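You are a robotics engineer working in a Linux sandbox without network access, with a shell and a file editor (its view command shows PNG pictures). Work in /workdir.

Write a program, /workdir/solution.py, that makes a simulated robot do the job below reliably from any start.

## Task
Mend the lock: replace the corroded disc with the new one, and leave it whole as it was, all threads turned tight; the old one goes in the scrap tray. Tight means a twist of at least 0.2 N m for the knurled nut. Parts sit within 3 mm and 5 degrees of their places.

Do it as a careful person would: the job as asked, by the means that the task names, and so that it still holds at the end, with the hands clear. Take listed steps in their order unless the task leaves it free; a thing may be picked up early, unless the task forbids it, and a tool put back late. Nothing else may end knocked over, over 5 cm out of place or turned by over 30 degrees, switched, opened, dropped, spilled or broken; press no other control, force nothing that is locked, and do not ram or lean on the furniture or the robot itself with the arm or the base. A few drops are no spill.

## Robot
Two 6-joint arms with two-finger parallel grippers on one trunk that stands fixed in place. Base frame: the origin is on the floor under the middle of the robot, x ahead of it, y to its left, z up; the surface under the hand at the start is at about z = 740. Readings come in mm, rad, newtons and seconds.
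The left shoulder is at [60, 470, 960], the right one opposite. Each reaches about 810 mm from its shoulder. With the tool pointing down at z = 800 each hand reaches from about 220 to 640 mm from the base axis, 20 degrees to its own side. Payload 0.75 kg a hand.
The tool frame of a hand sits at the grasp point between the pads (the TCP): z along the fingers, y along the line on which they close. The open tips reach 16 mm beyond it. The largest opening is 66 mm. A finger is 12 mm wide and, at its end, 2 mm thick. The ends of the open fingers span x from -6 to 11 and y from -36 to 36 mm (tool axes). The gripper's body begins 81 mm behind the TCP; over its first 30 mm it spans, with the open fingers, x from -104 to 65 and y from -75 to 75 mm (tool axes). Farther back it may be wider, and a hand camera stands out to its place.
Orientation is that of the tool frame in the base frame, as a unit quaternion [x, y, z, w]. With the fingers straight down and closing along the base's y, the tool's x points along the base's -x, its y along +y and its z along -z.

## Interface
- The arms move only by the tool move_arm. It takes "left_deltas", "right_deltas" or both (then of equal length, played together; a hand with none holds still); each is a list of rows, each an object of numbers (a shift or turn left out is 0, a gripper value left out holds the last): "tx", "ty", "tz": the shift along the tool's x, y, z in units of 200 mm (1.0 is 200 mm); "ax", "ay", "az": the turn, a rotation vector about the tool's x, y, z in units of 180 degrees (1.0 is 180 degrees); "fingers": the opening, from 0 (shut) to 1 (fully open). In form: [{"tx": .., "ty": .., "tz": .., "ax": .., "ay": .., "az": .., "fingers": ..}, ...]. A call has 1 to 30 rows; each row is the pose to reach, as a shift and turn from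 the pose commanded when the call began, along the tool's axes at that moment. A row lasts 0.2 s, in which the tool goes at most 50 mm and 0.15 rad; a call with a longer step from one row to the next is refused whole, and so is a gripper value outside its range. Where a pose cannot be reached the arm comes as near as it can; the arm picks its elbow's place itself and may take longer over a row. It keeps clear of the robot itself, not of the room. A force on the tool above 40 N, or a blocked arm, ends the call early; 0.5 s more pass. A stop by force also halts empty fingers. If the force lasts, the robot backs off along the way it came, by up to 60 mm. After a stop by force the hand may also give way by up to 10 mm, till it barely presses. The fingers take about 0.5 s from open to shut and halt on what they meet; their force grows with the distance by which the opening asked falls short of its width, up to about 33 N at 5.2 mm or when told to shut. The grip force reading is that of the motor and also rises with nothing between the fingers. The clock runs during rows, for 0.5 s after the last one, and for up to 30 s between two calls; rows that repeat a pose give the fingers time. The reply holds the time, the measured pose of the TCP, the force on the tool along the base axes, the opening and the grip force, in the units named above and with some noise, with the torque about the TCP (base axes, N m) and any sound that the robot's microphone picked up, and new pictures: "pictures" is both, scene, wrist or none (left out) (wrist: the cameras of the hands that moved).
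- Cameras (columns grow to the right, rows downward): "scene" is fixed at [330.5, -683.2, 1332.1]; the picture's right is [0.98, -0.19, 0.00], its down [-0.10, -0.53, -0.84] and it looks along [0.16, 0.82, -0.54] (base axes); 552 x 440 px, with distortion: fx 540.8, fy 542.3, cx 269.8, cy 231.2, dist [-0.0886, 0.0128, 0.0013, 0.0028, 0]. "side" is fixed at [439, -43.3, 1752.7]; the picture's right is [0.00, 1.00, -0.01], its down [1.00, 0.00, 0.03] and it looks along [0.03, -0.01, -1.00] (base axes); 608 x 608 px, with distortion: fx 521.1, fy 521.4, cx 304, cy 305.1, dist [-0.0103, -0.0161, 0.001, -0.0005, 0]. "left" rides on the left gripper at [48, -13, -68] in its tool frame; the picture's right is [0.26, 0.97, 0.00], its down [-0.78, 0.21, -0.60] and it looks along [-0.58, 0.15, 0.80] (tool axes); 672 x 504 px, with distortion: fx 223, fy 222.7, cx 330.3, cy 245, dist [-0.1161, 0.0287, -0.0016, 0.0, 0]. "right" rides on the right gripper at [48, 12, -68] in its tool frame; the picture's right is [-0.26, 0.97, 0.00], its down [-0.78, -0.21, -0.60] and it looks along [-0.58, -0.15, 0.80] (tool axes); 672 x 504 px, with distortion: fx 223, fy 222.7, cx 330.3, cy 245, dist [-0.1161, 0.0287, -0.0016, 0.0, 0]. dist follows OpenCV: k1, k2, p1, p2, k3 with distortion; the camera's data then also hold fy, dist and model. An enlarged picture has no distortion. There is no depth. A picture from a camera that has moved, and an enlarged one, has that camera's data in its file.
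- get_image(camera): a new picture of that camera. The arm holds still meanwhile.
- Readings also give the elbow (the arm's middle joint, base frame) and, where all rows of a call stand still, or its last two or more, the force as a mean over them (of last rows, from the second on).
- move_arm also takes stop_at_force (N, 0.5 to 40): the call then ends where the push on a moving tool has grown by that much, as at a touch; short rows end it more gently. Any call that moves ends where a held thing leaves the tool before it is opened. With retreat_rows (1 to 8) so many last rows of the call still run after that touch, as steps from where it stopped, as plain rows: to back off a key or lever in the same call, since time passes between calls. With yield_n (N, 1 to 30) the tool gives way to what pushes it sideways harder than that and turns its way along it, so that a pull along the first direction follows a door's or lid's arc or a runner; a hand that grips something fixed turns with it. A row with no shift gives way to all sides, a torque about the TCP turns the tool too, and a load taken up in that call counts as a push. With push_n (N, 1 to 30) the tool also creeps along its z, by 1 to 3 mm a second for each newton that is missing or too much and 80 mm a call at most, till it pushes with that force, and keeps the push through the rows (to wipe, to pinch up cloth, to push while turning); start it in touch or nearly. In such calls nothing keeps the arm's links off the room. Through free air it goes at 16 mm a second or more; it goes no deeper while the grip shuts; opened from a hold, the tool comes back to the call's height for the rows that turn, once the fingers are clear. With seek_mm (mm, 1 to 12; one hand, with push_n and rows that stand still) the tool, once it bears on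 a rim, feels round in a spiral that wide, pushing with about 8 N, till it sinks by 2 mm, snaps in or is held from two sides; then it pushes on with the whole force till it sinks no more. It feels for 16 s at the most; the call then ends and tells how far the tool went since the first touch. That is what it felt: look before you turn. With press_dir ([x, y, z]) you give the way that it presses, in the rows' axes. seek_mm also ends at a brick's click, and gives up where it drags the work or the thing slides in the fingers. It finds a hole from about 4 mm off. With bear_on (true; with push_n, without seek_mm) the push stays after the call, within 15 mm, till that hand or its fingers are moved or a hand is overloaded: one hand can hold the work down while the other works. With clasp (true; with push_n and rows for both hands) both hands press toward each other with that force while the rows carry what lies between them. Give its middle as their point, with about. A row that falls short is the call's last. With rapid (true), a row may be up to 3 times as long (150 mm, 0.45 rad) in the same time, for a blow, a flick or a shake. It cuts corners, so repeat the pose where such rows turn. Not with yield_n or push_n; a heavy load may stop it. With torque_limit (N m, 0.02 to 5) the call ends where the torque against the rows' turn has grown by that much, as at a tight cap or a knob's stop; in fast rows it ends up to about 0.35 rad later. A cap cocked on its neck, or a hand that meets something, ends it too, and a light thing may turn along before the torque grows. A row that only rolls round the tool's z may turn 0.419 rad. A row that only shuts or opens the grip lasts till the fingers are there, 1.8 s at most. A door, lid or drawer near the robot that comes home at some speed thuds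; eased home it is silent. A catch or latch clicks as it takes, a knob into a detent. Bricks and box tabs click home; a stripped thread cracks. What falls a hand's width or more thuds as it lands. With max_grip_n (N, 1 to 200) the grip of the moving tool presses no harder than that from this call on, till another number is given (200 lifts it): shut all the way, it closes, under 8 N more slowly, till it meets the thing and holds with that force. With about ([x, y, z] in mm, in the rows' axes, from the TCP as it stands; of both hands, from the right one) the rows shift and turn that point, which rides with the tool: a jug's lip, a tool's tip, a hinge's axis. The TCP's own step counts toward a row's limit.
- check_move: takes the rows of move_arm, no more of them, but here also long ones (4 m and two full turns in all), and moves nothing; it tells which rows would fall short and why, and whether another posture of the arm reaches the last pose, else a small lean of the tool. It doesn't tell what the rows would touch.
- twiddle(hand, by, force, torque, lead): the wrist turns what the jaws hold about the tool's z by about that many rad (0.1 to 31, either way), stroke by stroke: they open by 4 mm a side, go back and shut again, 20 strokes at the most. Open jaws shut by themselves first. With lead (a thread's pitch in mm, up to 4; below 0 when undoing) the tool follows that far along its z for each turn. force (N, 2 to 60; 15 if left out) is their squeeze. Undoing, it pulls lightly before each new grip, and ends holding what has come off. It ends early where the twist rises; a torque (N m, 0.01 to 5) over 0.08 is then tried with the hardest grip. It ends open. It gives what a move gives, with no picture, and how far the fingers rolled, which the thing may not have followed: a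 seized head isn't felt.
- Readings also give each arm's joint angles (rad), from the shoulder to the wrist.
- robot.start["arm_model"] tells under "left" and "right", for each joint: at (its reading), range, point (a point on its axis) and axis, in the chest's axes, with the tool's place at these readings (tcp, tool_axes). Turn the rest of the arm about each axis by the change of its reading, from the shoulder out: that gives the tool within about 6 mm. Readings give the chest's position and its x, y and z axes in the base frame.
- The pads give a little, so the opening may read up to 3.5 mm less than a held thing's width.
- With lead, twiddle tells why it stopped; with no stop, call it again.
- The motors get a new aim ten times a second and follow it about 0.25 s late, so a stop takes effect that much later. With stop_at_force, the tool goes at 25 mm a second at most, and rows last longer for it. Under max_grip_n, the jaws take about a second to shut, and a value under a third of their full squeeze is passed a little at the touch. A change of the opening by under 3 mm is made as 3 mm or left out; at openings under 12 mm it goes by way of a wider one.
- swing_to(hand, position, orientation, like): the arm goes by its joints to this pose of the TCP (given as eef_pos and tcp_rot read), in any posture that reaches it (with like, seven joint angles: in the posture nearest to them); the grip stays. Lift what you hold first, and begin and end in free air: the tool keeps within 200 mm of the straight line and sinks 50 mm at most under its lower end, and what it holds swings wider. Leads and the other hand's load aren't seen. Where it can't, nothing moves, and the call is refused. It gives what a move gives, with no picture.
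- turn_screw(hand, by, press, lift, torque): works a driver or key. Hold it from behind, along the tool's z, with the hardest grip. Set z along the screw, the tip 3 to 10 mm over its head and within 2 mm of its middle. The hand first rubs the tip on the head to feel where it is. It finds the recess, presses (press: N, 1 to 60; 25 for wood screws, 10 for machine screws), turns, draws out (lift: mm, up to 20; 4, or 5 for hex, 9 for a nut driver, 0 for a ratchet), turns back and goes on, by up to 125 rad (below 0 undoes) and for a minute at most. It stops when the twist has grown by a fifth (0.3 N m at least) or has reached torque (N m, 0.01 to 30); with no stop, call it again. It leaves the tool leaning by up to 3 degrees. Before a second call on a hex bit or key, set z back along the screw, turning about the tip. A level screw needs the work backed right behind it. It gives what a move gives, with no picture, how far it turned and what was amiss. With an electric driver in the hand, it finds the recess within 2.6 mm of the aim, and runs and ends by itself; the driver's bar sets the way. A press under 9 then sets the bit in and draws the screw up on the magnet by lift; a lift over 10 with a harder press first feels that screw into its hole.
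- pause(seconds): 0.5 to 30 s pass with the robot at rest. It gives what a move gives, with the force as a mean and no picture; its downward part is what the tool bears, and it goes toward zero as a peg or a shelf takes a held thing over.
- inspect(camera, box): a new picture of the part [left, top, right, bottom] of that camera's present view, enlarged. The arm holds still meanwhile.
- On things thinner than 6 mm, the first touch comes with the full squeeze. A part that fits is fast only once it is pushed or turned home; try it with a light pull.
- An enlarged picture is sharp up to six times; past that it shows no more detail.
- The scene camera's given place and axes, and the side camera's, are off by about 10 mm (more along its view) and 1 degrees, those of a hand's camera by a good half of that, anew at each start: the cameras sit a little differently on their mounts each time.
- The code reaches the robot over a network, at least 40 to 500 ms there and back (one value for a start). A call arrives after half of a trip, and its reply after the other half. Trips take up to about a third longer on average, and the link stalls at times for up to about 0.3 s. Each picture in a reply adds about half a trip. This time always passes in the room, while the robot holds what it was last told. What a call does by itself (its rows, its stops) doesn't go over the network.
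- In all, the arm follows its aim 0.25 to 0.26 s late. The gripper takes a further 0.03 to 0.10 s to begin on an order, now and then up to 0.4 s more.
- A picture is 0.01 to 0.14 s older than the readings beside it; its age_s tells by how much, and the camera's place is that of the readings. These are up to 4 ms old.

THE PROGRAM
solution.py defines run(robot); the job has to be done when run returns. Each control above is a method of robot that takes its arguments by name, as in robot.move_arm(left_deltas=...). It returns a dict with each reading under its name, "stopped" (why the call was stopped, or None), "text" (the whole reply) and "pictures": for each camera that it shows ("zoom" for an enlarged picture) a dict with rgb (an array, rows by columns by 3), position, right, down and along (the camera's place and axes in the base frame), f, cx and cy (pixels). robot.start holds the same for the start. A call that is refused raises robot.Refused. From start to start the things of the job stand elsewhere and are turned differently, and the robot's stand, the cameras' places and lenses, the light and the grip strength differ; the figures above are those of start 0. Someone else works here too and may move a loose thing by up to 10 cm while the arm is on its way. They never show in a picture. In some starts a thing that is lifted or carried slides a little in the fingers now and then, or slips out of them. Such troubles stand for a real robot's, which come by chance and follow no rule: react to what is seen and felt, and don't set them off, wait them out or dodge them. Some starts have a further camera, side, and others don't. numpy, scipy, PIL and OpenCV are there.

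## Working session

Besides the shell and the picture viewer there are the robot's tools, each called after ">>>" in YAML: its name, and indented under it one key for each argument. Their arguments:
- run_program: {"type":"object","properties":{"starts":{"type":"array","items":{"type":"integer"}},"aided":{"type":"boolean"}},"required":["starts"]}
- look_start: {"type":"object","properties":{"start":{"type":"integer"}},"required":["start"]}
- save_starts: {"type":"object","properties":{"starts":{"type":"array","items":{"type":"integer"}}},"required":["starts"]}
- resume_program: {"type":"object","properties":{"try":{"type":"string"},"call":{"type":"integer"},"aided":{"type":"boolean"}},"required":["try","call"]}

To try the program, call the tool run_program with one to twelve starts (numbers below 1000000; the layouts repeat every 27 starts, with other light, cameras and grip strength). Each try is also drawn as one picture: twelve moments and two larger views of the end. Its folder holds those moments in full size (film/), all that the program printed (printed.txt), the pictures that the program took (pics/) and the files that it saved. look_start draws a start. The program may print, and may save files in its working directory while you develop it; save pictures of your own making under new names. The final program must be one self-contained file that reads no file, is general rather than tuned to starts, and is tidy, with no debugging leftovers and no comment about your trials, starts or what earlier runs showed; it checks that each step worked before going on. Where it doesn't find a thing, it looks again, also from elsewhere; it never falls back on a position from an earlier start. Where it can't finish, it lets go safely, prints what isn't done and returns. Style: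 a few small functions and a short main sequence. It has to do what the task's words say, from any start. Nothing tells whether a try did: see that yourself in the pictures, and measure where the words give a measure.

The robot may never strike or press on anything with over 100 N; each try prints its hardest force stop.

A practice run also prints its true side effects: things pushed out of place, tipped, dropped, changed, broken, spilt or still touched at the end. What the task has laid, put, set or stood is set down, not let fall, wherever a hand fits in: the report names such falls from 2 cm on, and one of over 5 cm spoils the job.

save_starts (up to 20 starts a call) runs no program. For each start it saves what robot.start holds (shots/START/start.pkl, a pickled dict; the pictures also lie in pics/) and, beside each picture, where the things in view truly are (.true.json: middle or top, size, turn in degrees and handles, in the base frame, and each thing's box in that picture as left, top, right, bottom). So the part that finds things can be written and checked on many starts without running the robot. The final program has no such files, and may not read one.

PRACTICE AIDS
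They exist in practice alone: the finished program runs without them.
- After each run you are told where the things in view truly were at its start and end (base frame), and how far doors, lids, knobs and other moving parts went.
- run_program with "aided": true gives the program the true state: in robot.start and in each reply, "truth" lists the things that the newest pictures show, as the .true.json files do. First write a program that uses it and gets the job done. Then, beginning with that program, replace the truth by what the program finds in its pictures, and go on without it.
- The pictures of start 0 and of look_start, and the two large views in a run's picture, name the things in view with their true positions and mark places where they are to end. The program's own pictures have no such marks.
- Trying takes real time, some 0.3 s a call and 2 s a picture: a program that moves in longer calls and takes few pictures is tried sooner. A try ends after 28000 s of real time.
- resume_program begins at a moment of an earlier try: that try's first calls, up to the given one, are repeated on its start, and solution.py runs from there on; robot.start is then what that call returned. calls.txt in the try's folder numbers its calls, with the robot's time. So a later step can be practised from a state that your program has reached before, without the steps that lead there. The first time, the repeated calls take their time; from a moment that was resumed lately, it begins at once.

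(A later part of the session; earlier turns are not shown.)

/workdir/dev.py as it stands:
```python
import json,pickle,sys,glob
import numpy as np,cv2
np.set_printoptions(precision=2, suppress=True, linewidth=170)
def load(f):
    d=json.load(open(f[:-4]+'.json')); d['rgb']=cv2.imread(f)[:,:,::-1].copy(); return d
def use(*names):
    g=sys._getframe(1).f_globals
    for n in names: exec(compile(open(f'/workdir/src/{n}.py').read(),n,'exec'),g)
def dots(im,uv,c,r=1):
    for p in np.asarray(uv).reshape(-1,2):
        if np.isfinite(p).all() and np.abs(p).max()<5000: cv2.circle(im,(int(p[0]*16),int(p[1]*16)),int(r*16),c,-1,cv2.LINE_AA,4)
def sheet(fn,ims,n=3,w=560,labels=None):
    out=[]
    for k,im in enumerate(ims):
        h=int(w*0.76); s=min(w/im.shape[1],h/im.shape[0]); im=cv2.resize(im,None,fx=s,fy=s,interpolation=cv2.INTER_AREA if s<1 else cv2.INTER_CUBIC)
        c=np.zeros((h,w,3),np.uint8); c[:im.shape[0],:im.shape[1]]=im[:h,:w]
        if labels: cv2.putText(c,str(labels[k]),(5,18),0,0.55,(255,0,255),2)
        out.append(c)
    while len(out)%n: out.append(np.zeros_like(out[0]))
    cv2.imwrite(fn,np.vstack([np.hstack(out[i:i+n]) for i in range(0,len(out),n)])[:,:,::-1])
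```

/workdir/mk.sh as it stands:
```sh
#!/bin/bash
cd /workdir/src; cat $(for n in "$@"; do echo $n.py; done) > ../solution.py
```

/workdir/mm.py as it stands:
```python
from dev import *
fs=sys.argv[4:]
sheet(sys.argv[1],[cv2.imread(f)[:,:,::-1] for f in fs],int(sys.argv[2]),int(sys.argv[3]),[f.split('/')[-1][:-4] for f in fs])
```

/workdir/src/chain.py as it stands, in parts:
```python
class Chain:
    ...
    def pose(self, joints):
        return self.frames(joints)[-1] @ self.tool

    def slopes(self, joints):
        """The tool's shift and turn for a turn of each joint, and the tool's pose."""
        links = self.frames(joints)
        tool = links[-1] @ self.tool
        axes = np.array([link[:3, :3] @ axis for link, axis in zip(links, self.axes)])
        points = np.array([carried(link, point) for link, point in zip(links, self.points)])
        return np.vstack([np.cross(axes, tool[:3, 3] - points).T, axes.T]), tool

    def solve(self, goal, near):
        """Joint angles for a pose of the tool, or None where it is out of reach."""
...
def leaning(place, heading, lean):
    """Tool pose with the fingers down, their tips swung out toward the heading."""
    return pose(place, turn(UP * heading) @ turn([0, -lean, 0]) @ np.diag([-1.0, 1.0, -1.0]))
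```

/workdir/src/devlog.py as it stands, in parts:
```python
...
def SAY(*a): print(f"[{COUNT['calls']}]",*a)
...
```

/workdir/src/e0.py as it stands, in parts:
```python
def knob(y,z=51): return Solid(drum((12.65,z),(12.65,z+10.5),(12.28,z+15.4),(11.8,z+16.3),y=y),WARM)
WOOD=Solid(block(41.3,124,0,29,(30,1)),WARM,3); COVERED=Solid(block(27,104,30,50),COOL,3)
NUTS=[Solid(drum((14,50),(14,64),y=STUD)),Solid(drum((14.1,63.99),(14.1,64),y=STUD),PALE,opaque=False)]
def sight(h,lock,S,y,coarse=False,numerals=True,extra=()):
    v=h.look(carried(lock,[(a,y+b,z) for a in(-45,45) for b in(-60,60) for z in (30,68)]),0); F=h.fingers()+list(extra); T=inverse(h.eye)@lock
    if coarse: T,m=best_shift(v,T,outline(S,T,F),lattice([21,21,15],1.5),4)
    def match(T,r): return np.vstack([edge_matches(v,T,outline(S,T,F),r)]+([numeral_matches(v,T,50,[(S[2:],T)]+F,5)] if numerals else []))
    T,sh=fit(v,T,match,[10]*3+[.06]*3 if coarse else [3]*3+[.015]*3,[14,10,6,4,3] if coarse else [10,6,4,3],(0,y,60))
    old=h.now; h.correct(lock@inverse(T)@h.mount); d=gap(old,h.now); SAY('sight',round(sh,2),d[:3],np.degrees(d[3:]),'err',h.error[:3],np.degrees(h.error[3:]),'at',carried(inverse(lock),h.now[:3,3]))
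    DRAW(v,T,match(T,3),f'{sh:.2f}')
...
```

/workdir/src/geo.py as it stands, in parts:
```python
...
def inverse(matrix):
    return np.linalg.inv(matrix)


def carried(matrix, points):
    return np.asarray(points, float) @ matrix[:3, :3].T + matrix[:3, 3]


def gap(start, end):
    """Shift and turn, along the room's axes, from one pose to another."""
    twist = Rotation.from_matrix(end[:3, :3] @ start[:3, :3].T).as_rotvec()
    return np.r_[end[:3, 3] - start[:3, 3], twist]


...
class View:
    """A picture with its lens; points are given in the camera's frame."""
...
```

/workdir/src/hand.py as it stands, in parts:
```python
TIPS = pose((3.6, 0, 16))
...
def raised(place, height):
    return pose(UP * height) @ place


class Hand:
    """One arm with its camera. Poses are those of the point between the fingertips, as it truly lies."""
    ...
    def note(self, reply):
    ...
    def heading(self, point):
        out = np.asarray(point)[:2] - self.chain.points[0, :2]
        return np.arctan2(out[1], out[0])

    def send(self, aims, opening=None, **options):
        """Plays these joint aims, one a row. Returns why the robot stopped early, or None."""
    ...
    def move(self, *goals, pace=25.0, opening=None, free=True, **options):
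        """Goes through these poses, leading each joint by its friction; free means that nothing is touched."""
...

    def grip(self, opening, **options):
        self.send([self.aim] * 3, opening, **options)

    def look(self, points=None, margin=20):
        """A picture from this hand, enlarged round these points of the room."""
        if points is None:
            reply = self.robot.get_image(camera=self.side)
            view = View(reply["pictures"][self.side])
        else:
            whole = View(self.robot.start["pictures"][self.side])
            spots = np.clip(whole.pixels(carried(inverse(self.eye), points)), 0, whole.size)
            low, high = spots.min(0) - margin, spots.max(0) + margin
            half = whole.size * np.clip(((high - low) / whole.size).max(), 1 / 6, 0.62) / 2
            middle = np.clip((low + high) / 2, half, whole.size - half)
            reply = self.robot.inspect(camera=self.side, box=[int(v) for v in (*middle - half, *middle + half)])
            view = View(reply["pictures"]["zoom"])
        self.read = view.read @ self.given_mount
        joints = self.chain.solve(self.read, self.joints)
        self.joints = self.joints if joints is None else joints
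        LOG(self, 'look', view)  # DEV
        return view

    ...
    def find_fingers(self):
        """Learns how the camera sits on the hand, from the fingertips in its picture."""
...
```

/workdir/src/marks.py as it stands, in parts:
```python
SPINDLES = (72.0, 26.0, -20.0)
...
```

View /workdir/v/a.png

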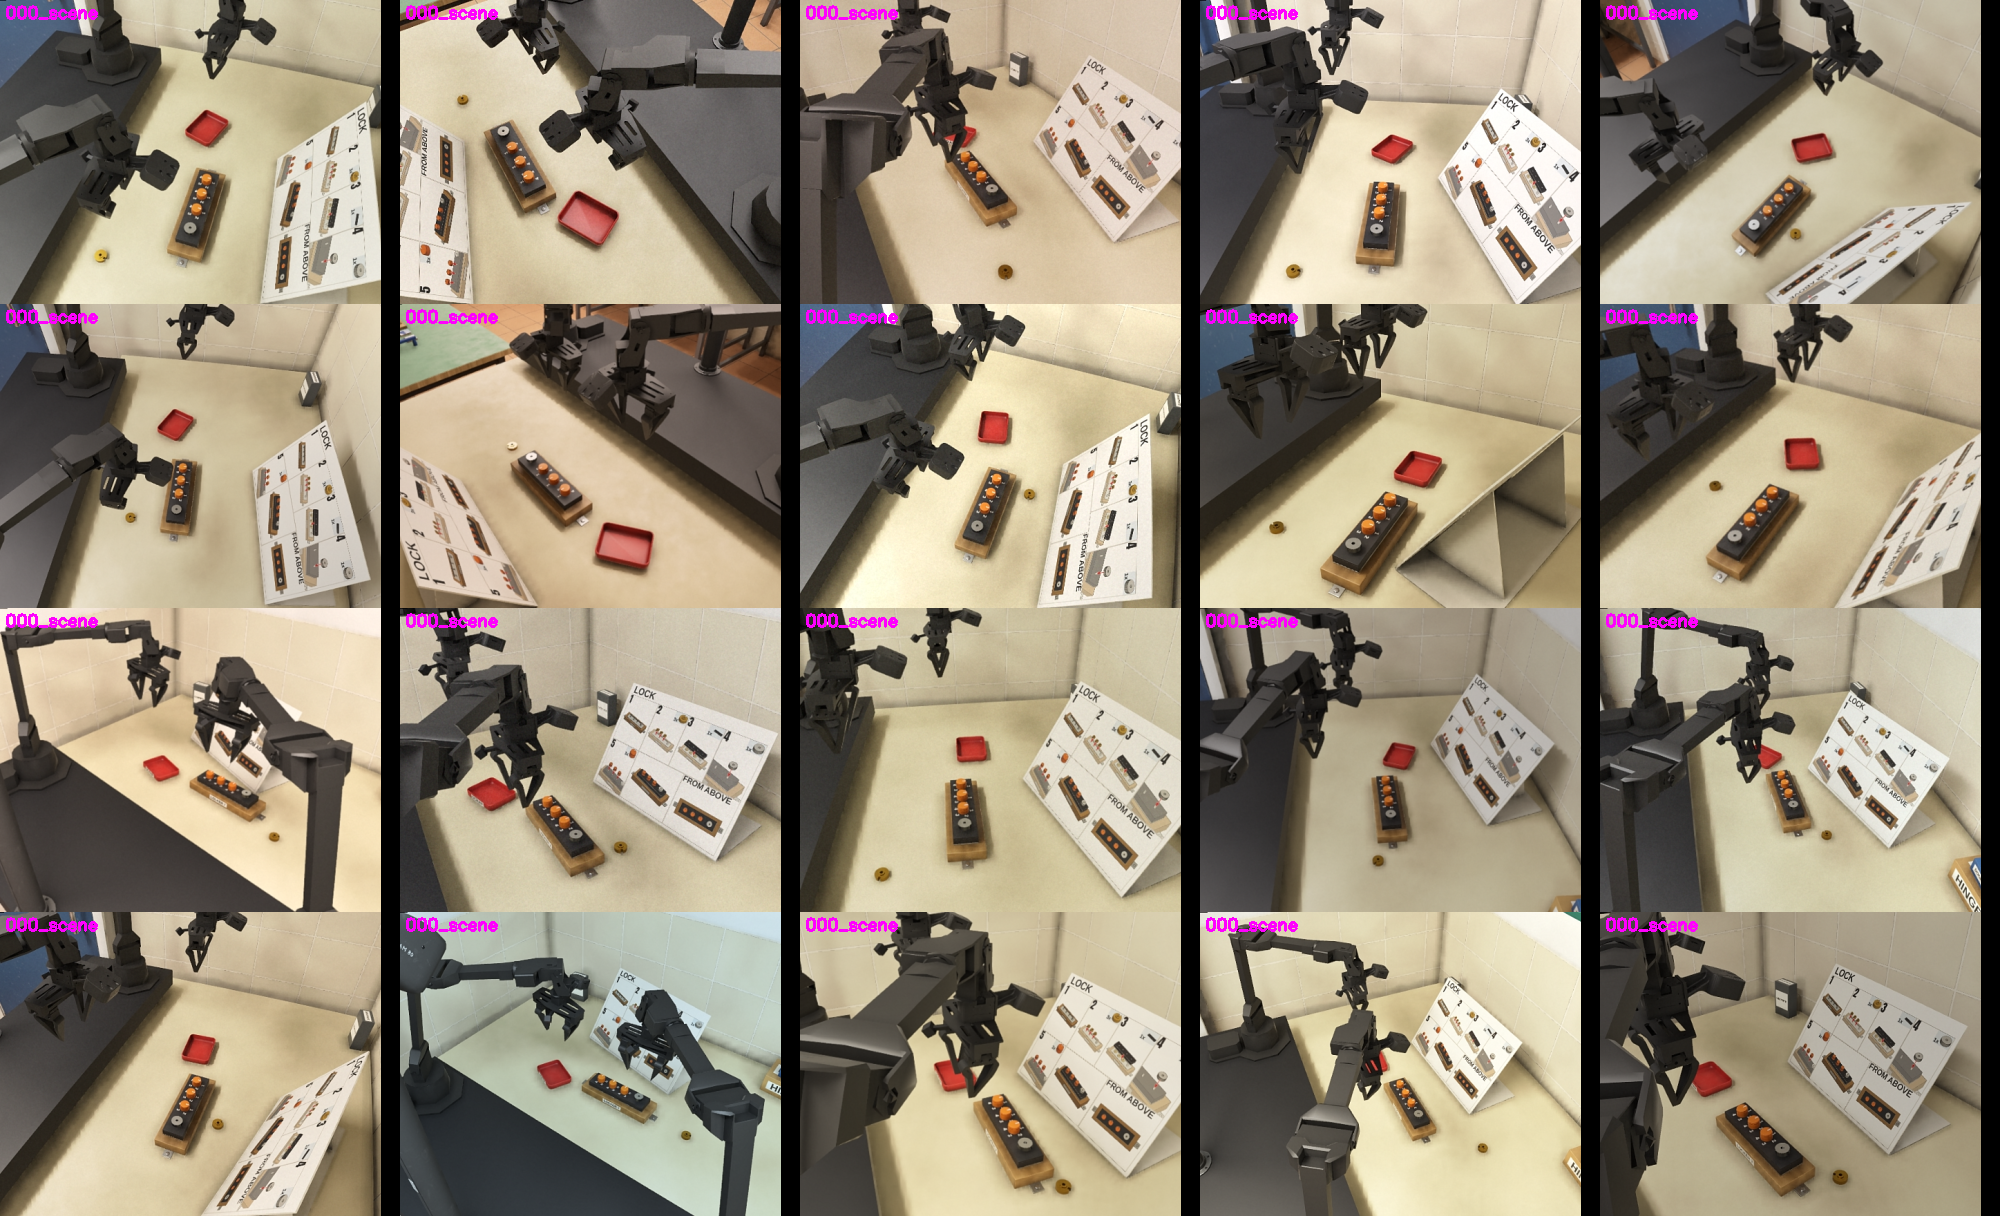

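```bash
cd /workdir; python3 mm.py v/a.png 4 500 $(for s in 0 5 7 17 19 22; do echo shots/$s/pics/000_left.png shots/$s/pics/000_right.png; done); python3 - <<'E'
import pickle,numpy as np
for s in range(27):
    d=pickle.load(open(f'/workdir/shots/{s}/start.pkl','rb')); print(s,d['left_eef_pos'],d['right_eef_pos'],d['chest position'],list(d['pictures']))
print(d['arm_model']['left'])
E
```

```text
0 [319.3, 153.7, 1039.3] [338.8, -102.6, 1042.8] [-0.1, -0.1, 960.0] ['scene', 'right', 'left', 'side']
1 [434.8, 332.3, 1008.2] [345.4, -78.0, 1002.7] [0.1, 0.0, 960.0] ['scene', 'right', 'left', 'side']
2 [348.7, 231.0, 998.8] [346.1, -69.7, 973.1] [-0.2, 0.0, 960.0] ['scene', 'right', 'left', 'side']
3 [395.1, 267.7, 1011.7] [348.1, -62.1, 973.6] [-0.1, -0.1, 960.0] ['scene', 'right', 'left', 'side']
4 [342.2, 240.9, 1060.9] [343.5, -85.5, 1018.8] [0.1, -0.2, 960.0] ['scene', 'right', 'left', 'side']
5 [435.8, 322.2, 1004.9] [332.4, -120.7, 1010.8] [0.2, 0.1, 960.1] ['scene', 'right', 'left', 'side']
6 [445.0, 380.7, 1064.5] [348.6, -56.8, 973.7] [0.0, 0.1, 960.0] ['scene', 'right', 'left', 'side']
7 [368.6, 198.2, 1011.0] [343.7, -81.0, 974.7] [-0.0, -0.1, 960.0] ['scene', 'right', 'left', 'side']
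8 [358.4, 215.9, 1052.2] [343.9, -81.3, 973.9] [0.0, -0.0, 960.0] ['scene', 'right', 'left', 'side']
9 [366.8, 201.4, 1033.6] [347.2, -68.7, 1030.8] [-0.0, -0.0, 959.9] ['scene', 'right', 'left', 'side']
10 [427.5, 301.2, 1003.0] [347.6, -66.2, 1002.2] [0.0, 0.1, 960.1] ['scene', 'right', 'left', 'side']
11 [342.3, 241.0, 1063.4] [276.1, -89.4, 1055.7] [0.1, 0.2, 960.0] ['scene', 'right', 'left', 'side']
12 [316.3, 159.0, 1062.5] [346.6, -71.3, 973.6] [0.1, -0.0, 960.0] ['scene', 'right', 'left', 'side']
13 [433.3, 296.9, 1030.8] [274.9, -92.8, 1059.1] [-0.1, 0.1, 960.0] ['scene', 'right', 'left', 'side']
14 [353.8, 223.6, 1048.3] [284.2, -54.7, 1059.7] [-0.3, 0.0, 960.0] ['scene', 'right', 'left', 'side']
15 [422.5, 238.5, 1000.3] [331.0, -125.7, 1014.5] [0.0, 0.3, 960.0] ['scene', 'right', 'left', 'side']
16 [397.4, 295.1, 1053.8] [273.9, -96.5, 1079.1] [-0.1, 0.1, 959.9] ['scene', 'right', 'left', 'side']
17 [318.3, 155.5, 1052.6] [338.2, -104.3, 1040.4] [-0.2, 0.0, 960.2] ['scene', 'right', 'left', 'side']
18 [314.6, 163.4, 1063.6] [348.3, -62.8, 998.3] [0.1, 0.2, 959.9] ['scene', 'right', 'left', 'side']
19 [384.2, 270.3, 1025.7] [274.3, -94.2, 1056.9] [-0.1, 0.0, 959.9] ['scene', 'right', 'left', 'side']
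20 [359.2, 213.8, 1024.1] [282.2, -65.4, 1044.7] [0.1, 0.1, 960.0] ['scene', 'right', 'left', 'side']
21 [443.5, 287.5, 998.4] [341.5, -92.0, 998.0] [0.0, -0.3, 960.0] ['scene', 'right', 'left', 'side']
22 [309.7, 172.3, 1058.3] [344.0, -82.4, 1017.7] [-0.1, -0.1, 960.0] ['scene', 'right', 'left', 'side']
23 [357.1, 274.5, 1079.9] [352.0, -31.4, 973.7] [0.1, -0.2, 960.2] ['scene', 'right', 'left', 'side']
24 [304.5, 180.5, 1075.8] [346.4, -71.1, 974.0] [0.0, 0.0, 959.9] ['scene', 'right', 'left', 'side']
25 [313.7, 165.1, 1062.5] [347.6, -65.7, 1020.6] [0.1, 0.1, 960.0] ['scene', 'right', 'left', 'side']
26 [453.9, 306.4, 1006.7] [280.7, -72.1, 1049.5] [0.1, 0.0, 959.9] ['scene', 'right', 'left', 'side']
{'at': [0.39357, 0.24435, 0.00017, 1.42768, -0.00087, 1.48126, 0.3913], 'range': [[-3.05433, 3.05433], [-1.81514, 1.22173], [0.0, 0.0], [0.03491, 3.10669], [-3.05433, 3.05433], [-1.8326, 2.19911], [-3.05433, 3.05433]], 'point': [[60.0, 470.0, -48.1], [60.0, 470.0, 0.0], [60.0, 470.0, 0.0], [180.4, 420.0, 276.7], [364.2, 343.7, 256.5], [456.0, 305.6, 246.4], [454.9, 306.1, 141.6]], 'axis': [[0.0, 0.0, -1.0], [0.3835, 0.9236, 0.0], [0.0, 0.0, 0.0], [0.3835, 0.9236, 0.0], [-0.9188, 0.3815, 0.1011], [0.3835, 0.9235, 0.0009], [0.0105, -0.0053, 0.9999]], 'slides': [False, False, False, False, False, False, False], 'tcp': [454.0, 306.6, 46.6], 'tool_axes': [[-1.0, 0.0016, 0.0097], [0.0016, 1.0, 0.0053], [-0.0097, 0.0053, -0.9999]]}
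```

View /workdir/v/a.png

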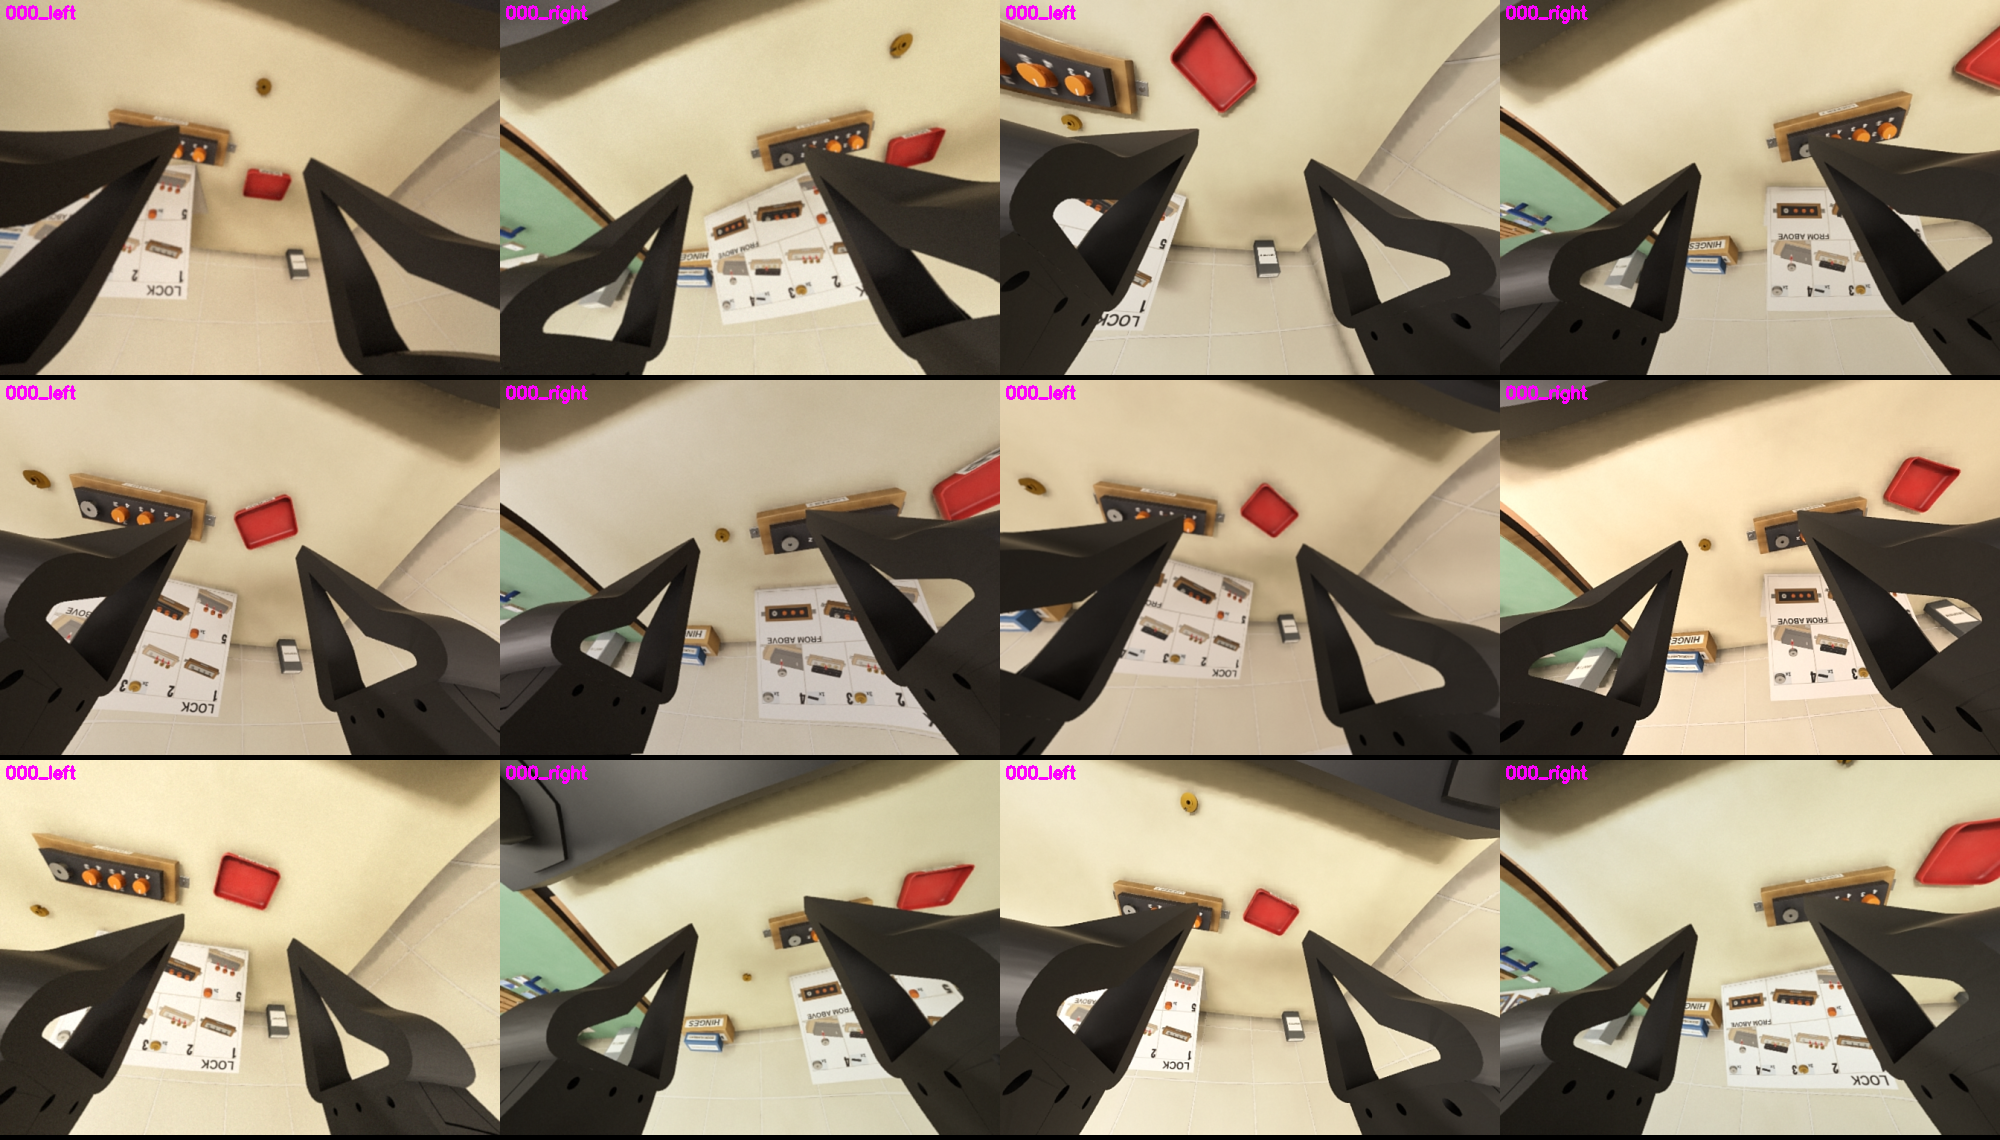

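```bash
cd /workdir; python3 - <<'E'
from dev import *
log=pickle.load(open('runs/012_start0/log.pkl','rb'))
for a,b in zip(log,log[1:]):
    if a['kind']=='send' and b['kind']=='look' and a['side']==b['side'] and a['opening']>35:
        print(a['call'],a['side'][0],'lead',np.round((a['aim']-a['joints'])*1e3),'dq',np.round((b['joints']-a['joints'])*1e3,1),'dp',b['read'][:3,3]-a['read'][:3,3])
E
```

```text
1 l lead [ -6.  17.  10.  -8. -10.   2.] dq [-1.4  1.6  2.9 -0.8 -4.8 -0.6] dp [ 0.04  0.64 -1.15]
3 r lead [ -1. -12.   6. -11.  -5.  15.] dq [ 1.1 -5.1  4.3 -2.  -4.2  8.2] dp [-0.25 -0.15  0.49]
6 l lead [  4.  13. -11.  -3.   2.  -2.] dq [-0.3  4.2 -6.9  2.   3.6 -1. ] dp [ 0.41 -0.71 -0.22]
8 l lead [-2. 10.  7.  2. -6. -1.] dq [-0.9  3.7 -2.7  2.6  2.3 -2.1] dp [-0.14  0.1  -1.25]
11 l lead [  1.   8.  13.  -5. -13.  -1.] dq [-0.1  1.9 -2.2  1.7 -0.8  0.5] dp [ 0.26 -0.57 -0.4 ]
41 l lead [ -2. -26. -11.  -9.  11.   5.] dq [ 0.3  2.  -3.1  0.1  2.  -0.9] dp [ 0.29 -0.43 -0.15]
44 l lead [  3.  13. -20.  -3.   8.   2.] dq [  0.4   7.1 -14.6   1.    8.5   1.3] dp [ 0.56 -1.22  0.34]
46 l lead [-4.  5. 10. -2. -3. -3.] dq [ 0.4  2.4 -3.6  0.8  1.8  0.3] dp [-0.04 -0.49 -0.3 ]
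55 l lead [-2. -6.  7. -4. -7.  2.] dq [-0.1  4.2 -7.   0.4  4.3 -0.6] dp [ 0.33 -0.41 -0.38]
69 l lead [  1. -31.  -2.  -5.  -5.   5.] dq [-0.7 -0.2 -2.2  2.9  3.7 -2.6] dp [ 0.03 -0.26  0.58]
72 l lead [ 2.  7. -3.  2. -3. -2.] dq [-0.   3.8 -7.   1.5  2.2 -1.1] dp [ 0.37 -0.83  0.01]
74 l lead [-1. 17. -5. -2.  0. -1.] dq [ 0.1  5.  -7.7  0.6  2.9 -0.4] dp [ 0.43 -0.7  -0.58]
82 l lead [ -3. -42.  12.   0.  -5.  -0.] dq [-0.   2.7 -4.6  0.5  1.3  0.4] dp [ 0.36 -0.5  -0.18]
100 l lead [ -4. -35.  -3.   4.  -1.  -6.] dq [-1.   1.4 -2.9  5.3  3.  -6.7] dp [ 0.02 -0.4   0.04]
103 l lead [ -3.  16. -24.  -4.  11.   7.] dq [ -1.2   5.7 -10.5   1.9   6.5  -0.4] dp [ 0.8  -0.41 -0.15]
107 r lead [ 5.  8. -6. -7.  2. -6.] dq [ -0.3   5.6 -10.6  -0.6   3.6   0.7] dp [1.11 0.7  0.02]
109 r lead [  3.   4.  26.  -6. -20.  -4.] dq [-0.2  4.4 -7.  -0.5  1.1 -2.1] dp [ 0.88  0.61 -0.43]
112 r lead [ -3. -38.  21.  -2. -14.  -0.] dq [ 0.   1.6 -2.5 -0.1 -1.9 -0.4] dp [ 0.64  0.67 -0.08]
114 r lead [ 1. 10. -8. -4.  5.  6.] dq [-0.7  1.5 -6.4  1.   5.9 -0.9] dp [0.44 0.05 0.95]
116 r lead [  4. -37.  19.  -8. -13.   3.] dq [ 0.6  0.5 -2.2 -1.6  2.3  1.1] dp [0.11 0.14 0.41]
188 r lead [ 5. 10.  6. -6.  4.  6.] dq [ 1.1 -0.4  0.8 -0.9  0.4  3.8] dp [-0.47  0.15  0.02]
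243 r lead [ -2. -23.  -2. -22.  -1.  18.] dq [-2.   0.1 -4.6  8.   3.1 -7.9] dp [1.49 0.9  1.11]
246 r lead [ 3.  4.  3.  2. -4. -0.] dq [ -0.4   6.3 -14.4   1.4   5.1   1.8] dp [1.19 1.44 1.  ]
248 r lead [ -1.   3.  19.   1. -12.  -3.] dq [ 0.   4.6 -7.   2.1 -0.8  1.6] dp [ 0.79  1.22 -0.24]
250 r lead [ 3.  9.  8.  1. -4. -1.] dq [  0.1   5.4 -10.    1.2   2.3   1.7] dp [0.84 1.32 0.01]
252 r lead [ 1.  8.  8. -1. -5. -0.] dq [ -0.5   5.3 -11.7   0.    4.4   2.8] dp [1.23 1.1  0.5 ]
254 r lead [  0. -42.   6.  -6.  -6.   7.] dq [-0.1  5.1 -9.9  1.2  1.7  2. ] dp [1.03 1.3  0.24]
256 r lead [ -1. -41.  -1.  -2.  -4.   0.] dq [ -0.5   7.8 -16.3   1.4   6.5   1.8] dp [1.28 1.53 0.64]
258 r lead [ 2. 11.  4.  6. -9. -6.] dq [ -0.6   1.7  -5.   13.8  -3.8 -10.8] dp [2.   2.39 1.22]
262 r lead [  2. -25.  -5.  -2.  -2.  -1.] dq [-1.   2.  -5.8  1.2  2.9 -0.7] dp [1.16 1.09 0.65]
268 l lead [ 2. 11. -7. -3. -5. -2.] dq [-0.   1.8 -2.6  2.  -4.  -2.2] dp [ 0.91 -1.2   0.06]
270 l lead [  2.  11.  10.  -7. -10.  -0.] dq [ 0.5  2.3 -1.4  0.5 -1.9 -1.3] dp [ 0.21 -0.6  -0.72]
272 l lead [ 5.  6. -7. -7.  4.  5.] dq [ 0.3  4.  -7.9 -0.7  3.6  1.6] dp [ 0.74 -0.79  0.15]
274 l lead [  5.   9.  13.  -3. -14.  -3.] dq [-0.8  3.  -4.3  2.1  2.5 -1.8] dp [ 0.32 -0.19 -0.48]
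276 l lead [ 4.  8. -6. -5. -3.  3.] dq [ 0.4  4.1 -7.2 -0.8  3.2  1. ] dp [ 0.36 -0.53 -0.23]
278 l lead [  0.   7.  10.   3. -11.  -0.] dq [-0.8  4.1 -3.2  2.5 -0.2 -0.1] dp [ 0.21 -0.25 -1.4 ]
```

```bash
cd /workdir; python3 - <<'E'
from dev import *
use('geo','edges','marks','chain','hand')
import re
np.set_printoptions(precision=4)
log=pickle.load(open('runs/012_start0/log.pkl','rb'))
st=pickle.load(open('shots/0/start.pkl','rb'))
T=pose(st['right_eef_pos'],Rotation.from_quat(st['right_tcp_rot']).as_matrix()); print(inverse(T)@View(st['pictures']['right']).read)
print({k:v for k,v in st['pictures']['right'].items() if k!='rgb'})
for call,f in ((252,'299_right'),(254,'301_right'),(256,'303_right'),(258,'305_right')):
    e=[e for e in log if e['call']==call][0]; d=load(f'runs/012_start0/pics/{f}.png')
    print([l for l in e['text'].split('\n') if 'right_eef' in l or 'right_tcp' in l or 'right_joint' in l]); print(d['position'],d['right'],d.get('age_s'))
    print(inverse(e['read']@inverse(TIPS))@View(d).read, e['joints'])
E
sed -n 248,258p runs/012_start0/calls.txt | cut -c1-200
```

```text
[[ -0.2557  -0.7768  -0.5755  47.74  ]
 [  0.9668  -0.2063  -0.151   13.6901]
 [ -0.0014  -0.595    0.8037 -67.3894]
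 [  0.       0.       0.       1.    ]]
{'position': array([ 291.6,  -88.1, 1110.4]), 'right': array([ 0.2556,  0.9667, -0.0123]), 'down': array([ 0.7816, -0.1992,  0.5912]), 'along': array([ 0.5691, -0.1607, -0.8065]), 'f': 223.0, 'cx': 330.3, 'cy': 245.0, 'fy': 222.7, 'dist': array([-0.1161,  0.0287, -0.0016,  0.    ,  0.    ]), 'model': 'radial', 'age_s': 0.053}
['right_eef_pos: [466.3, 18.8, 787.9]', 'right_tcp_rot: [0.692, -0.681, -0.162, -0.178]', 'right_joint angles: [0.777, 0.998, 0.0, 0.939, 0.426, 0.885, -1.03]']
[453.5, -54.0, 825.2] [-0.9714, 0.2172, 0.0961] 0.025
[[ -0.2568  -0.7753  -0.5771  46.7212]
 [  0.9665  -0.2069  -0.1522  12.5399]
 [ -0.0013  -0.5968   0.8024 -67.1927]
 [  0.       0.       0.       1.    ]] [ 0.7766  0.9999  0.937   0.4261  0.8843 -1.0303]
['right_eef_pos: [467.2, 18.5, 807.1]', 'right_tcp_rot: [0.693, -0.681, -0.158, -0.173]', 'right_joint angles: [0.778, 0.976, 0.0, 0.916, 0.4, 0.934, -0.998]']
[454.3, -53.7, 845.0] [-0.9716, 0.2171, 0.0941] 0.024
[[ -0.257   -0.7747  -0.5778  46.7448]
 [  0.9664  -0.2066  -0.1528  12.7954]
 [ -0.001   -0.5977   0.8017 -66.8346]
 [  0.       0.       0.       1.    ]] [ 0.7775  0.9767  0.9114  0.3982  0.937  -0.9981]
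['right_eef_pos: [469.1, 15.7, 850.0]', 'right_tcp_rot: [0.69, -0.686, -0.156, -0.171]', 'right_joint angles: [0.773, 0.918, 0.0, 0.878, 0.37, 1.026, -0.946]']
[455.9, -55.9, 888.8] [-0.9692, 0.2269, 0.0961] 0.049
[[ -0.256   -0.7749  -0.578   46.3564]
 [  0.9667  -0.2067  -0.151   12.3883]
 [ -0.0024  -0.5974   0.802  -67.1107]
 [  0.       0.       0.       1.    ]] [ 0.7737  0.9166  0.8789  0.3683  1.0256 -0.9452]
['right_eef_pos: [360.3, -73.6, 770.1]', 'right_tcp_rot: [0.693, -0.68, -0.161, -0.177]', 'right_joint angles: [0.796, 0.621, 0.0, 1.784, 0.744, 0.48, -1.419]']
[348.1, -145.4, 807.7] [-0.9721, 0.2158, 0.0924] 0.034
[[ -0.2566  -0.7711  -0.5827  45.8574]
 [  0.9665  -0.204   -0.1557  12.0969]
 [  0.0012  -0.6031   0.7976 -66.8476]
 [  0.       0.       0.       1.    ]] [ 0.7969  0.6219  1.7824  0.7401  0.4801 -1.4147]
248 575.9 s move_arm
249 576.2 s inspect
250 578.5 s move_arm
251 578.8 s inspect
252 580.7 s move_arm
253 581.0 s get_image
254 583.9 s move_arm
255 584.2 s get_image
256 585.9 s move_arm
257 586.2 s get_image
258 590.3 s move_arm
```

```bash
cd /workdir; python3 - <<'E'
s=open('src/hand.py').read()
s=s.replace('''        self.read = view.read @ self.given_mount
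        joints = self.chain.solve(self.read, self.joints)
        self.joints = self.joints if joints is None else joints
''','')
s=s.replace('''    def grip(self,''','''    def trim(self, goal, within=0.35):
        """Brings the fingertips over the goal by the wrist alone, which has little friction."""
        for _ in range(5):
            off = gap(self.now, goal)[[0, 1, 5]]
            if np.linalg.norm(off * [1, 1, 20]) < within:
                return
            step = np.r_[0, 0, 0, np.linalg.solve(self.chain.slopes(self.joints)[0][[0, 1, 5], 3:], off)]
            step = np.clip(step, -0.03, 0.03)
            lead = np.where(step > 0, np.maximum(self.lead[1], self.aim - self.joints),
                            np.minimum(self.lead[0], self.aim - self.joints))
            self.send([np.where(np.abs(step) > 0.0008, self.joints + step + lead, self.aim)])

    def grip(self,''')
open('src/hand.py','w').write(s)
E
cat > src/e8.py <<'E'
def main(robot):
    L,R=Hand(robot,'left'),Hand(robot,'right'); T={t['name']:t for t in robot.start['truth']}
    lock=pose([467,72.5 if T['lock cover']['centre'][1]>50 else 22.5,740])
    for h,y in ((L,1),(R,-1)):
        h.move(leaning((290,390*y,880),0,0)); print(h.find_fingers())
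        h.move(leaning((330,310*y,980),-0.85*y,0.5)); h.look()
    S=[WOOD,COVERED]+NUTS+[knob(y) for y in SPINDLES]
    for k,y in list(enumerate(SPINDLES))[::2]:
        p=carried(lock,(0,y,54.5)); G=leaning(p,L.heading(p),np.radians([8,10,18][k]))
        L.move(raised(G,70),opening=44); sight(L,lock,S,y,True)
        for rep in range(2):
            L.move(raised(G,30)); sight(L,lock,S,y)
            L.move(raised(G,16),pace=8); a=L.now; SAY('landed',gap(raised(G,16),a)[:3])
            for i in range(2): L.note(robot.pause(seconds=0.5)); SAY('  creep',gap(a,L.now)[:3])
            VERBOSE[0]=True; SAY('goal',G[:3,3]); L.trim(raised(G,16)); VERBOSE[0]=False; SAY('trimmed',gap(raised(G,16),L.now)[:3])
            a=L.now; L.move(raised(a,-12),pace=5); SAY('down',gap(raised(a,-12),L.now)[:3]); L.move(raised(G,50))
    L.move(leaning((330,310,980),-0.85,0.5))
    d=np.array(T['disc']['centre']); d[2]=743; h=L if d[1]>0 else R; far=np.linalg.norm(d[:2]-h.chain.points[0,:2])
    G=leaning(d,h.heading(d),np.arcsin(np.clip((far-570)/216,0.15,0.6)))
    h.move(raised(G,170),raised(G,90),opening=50); h.look([d+[a,b,0] for a in(-60,60) for b in(-60,60)],0)
    h.move(raised(G,40)); h.look([d+[a,b,0] for a in(-30,30) for b in(-30,30)],0); h.move(raised(G,170))
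E
./mk.sh geo edges marks chain hand devlog e0 e8
```

```text
(no output)
```

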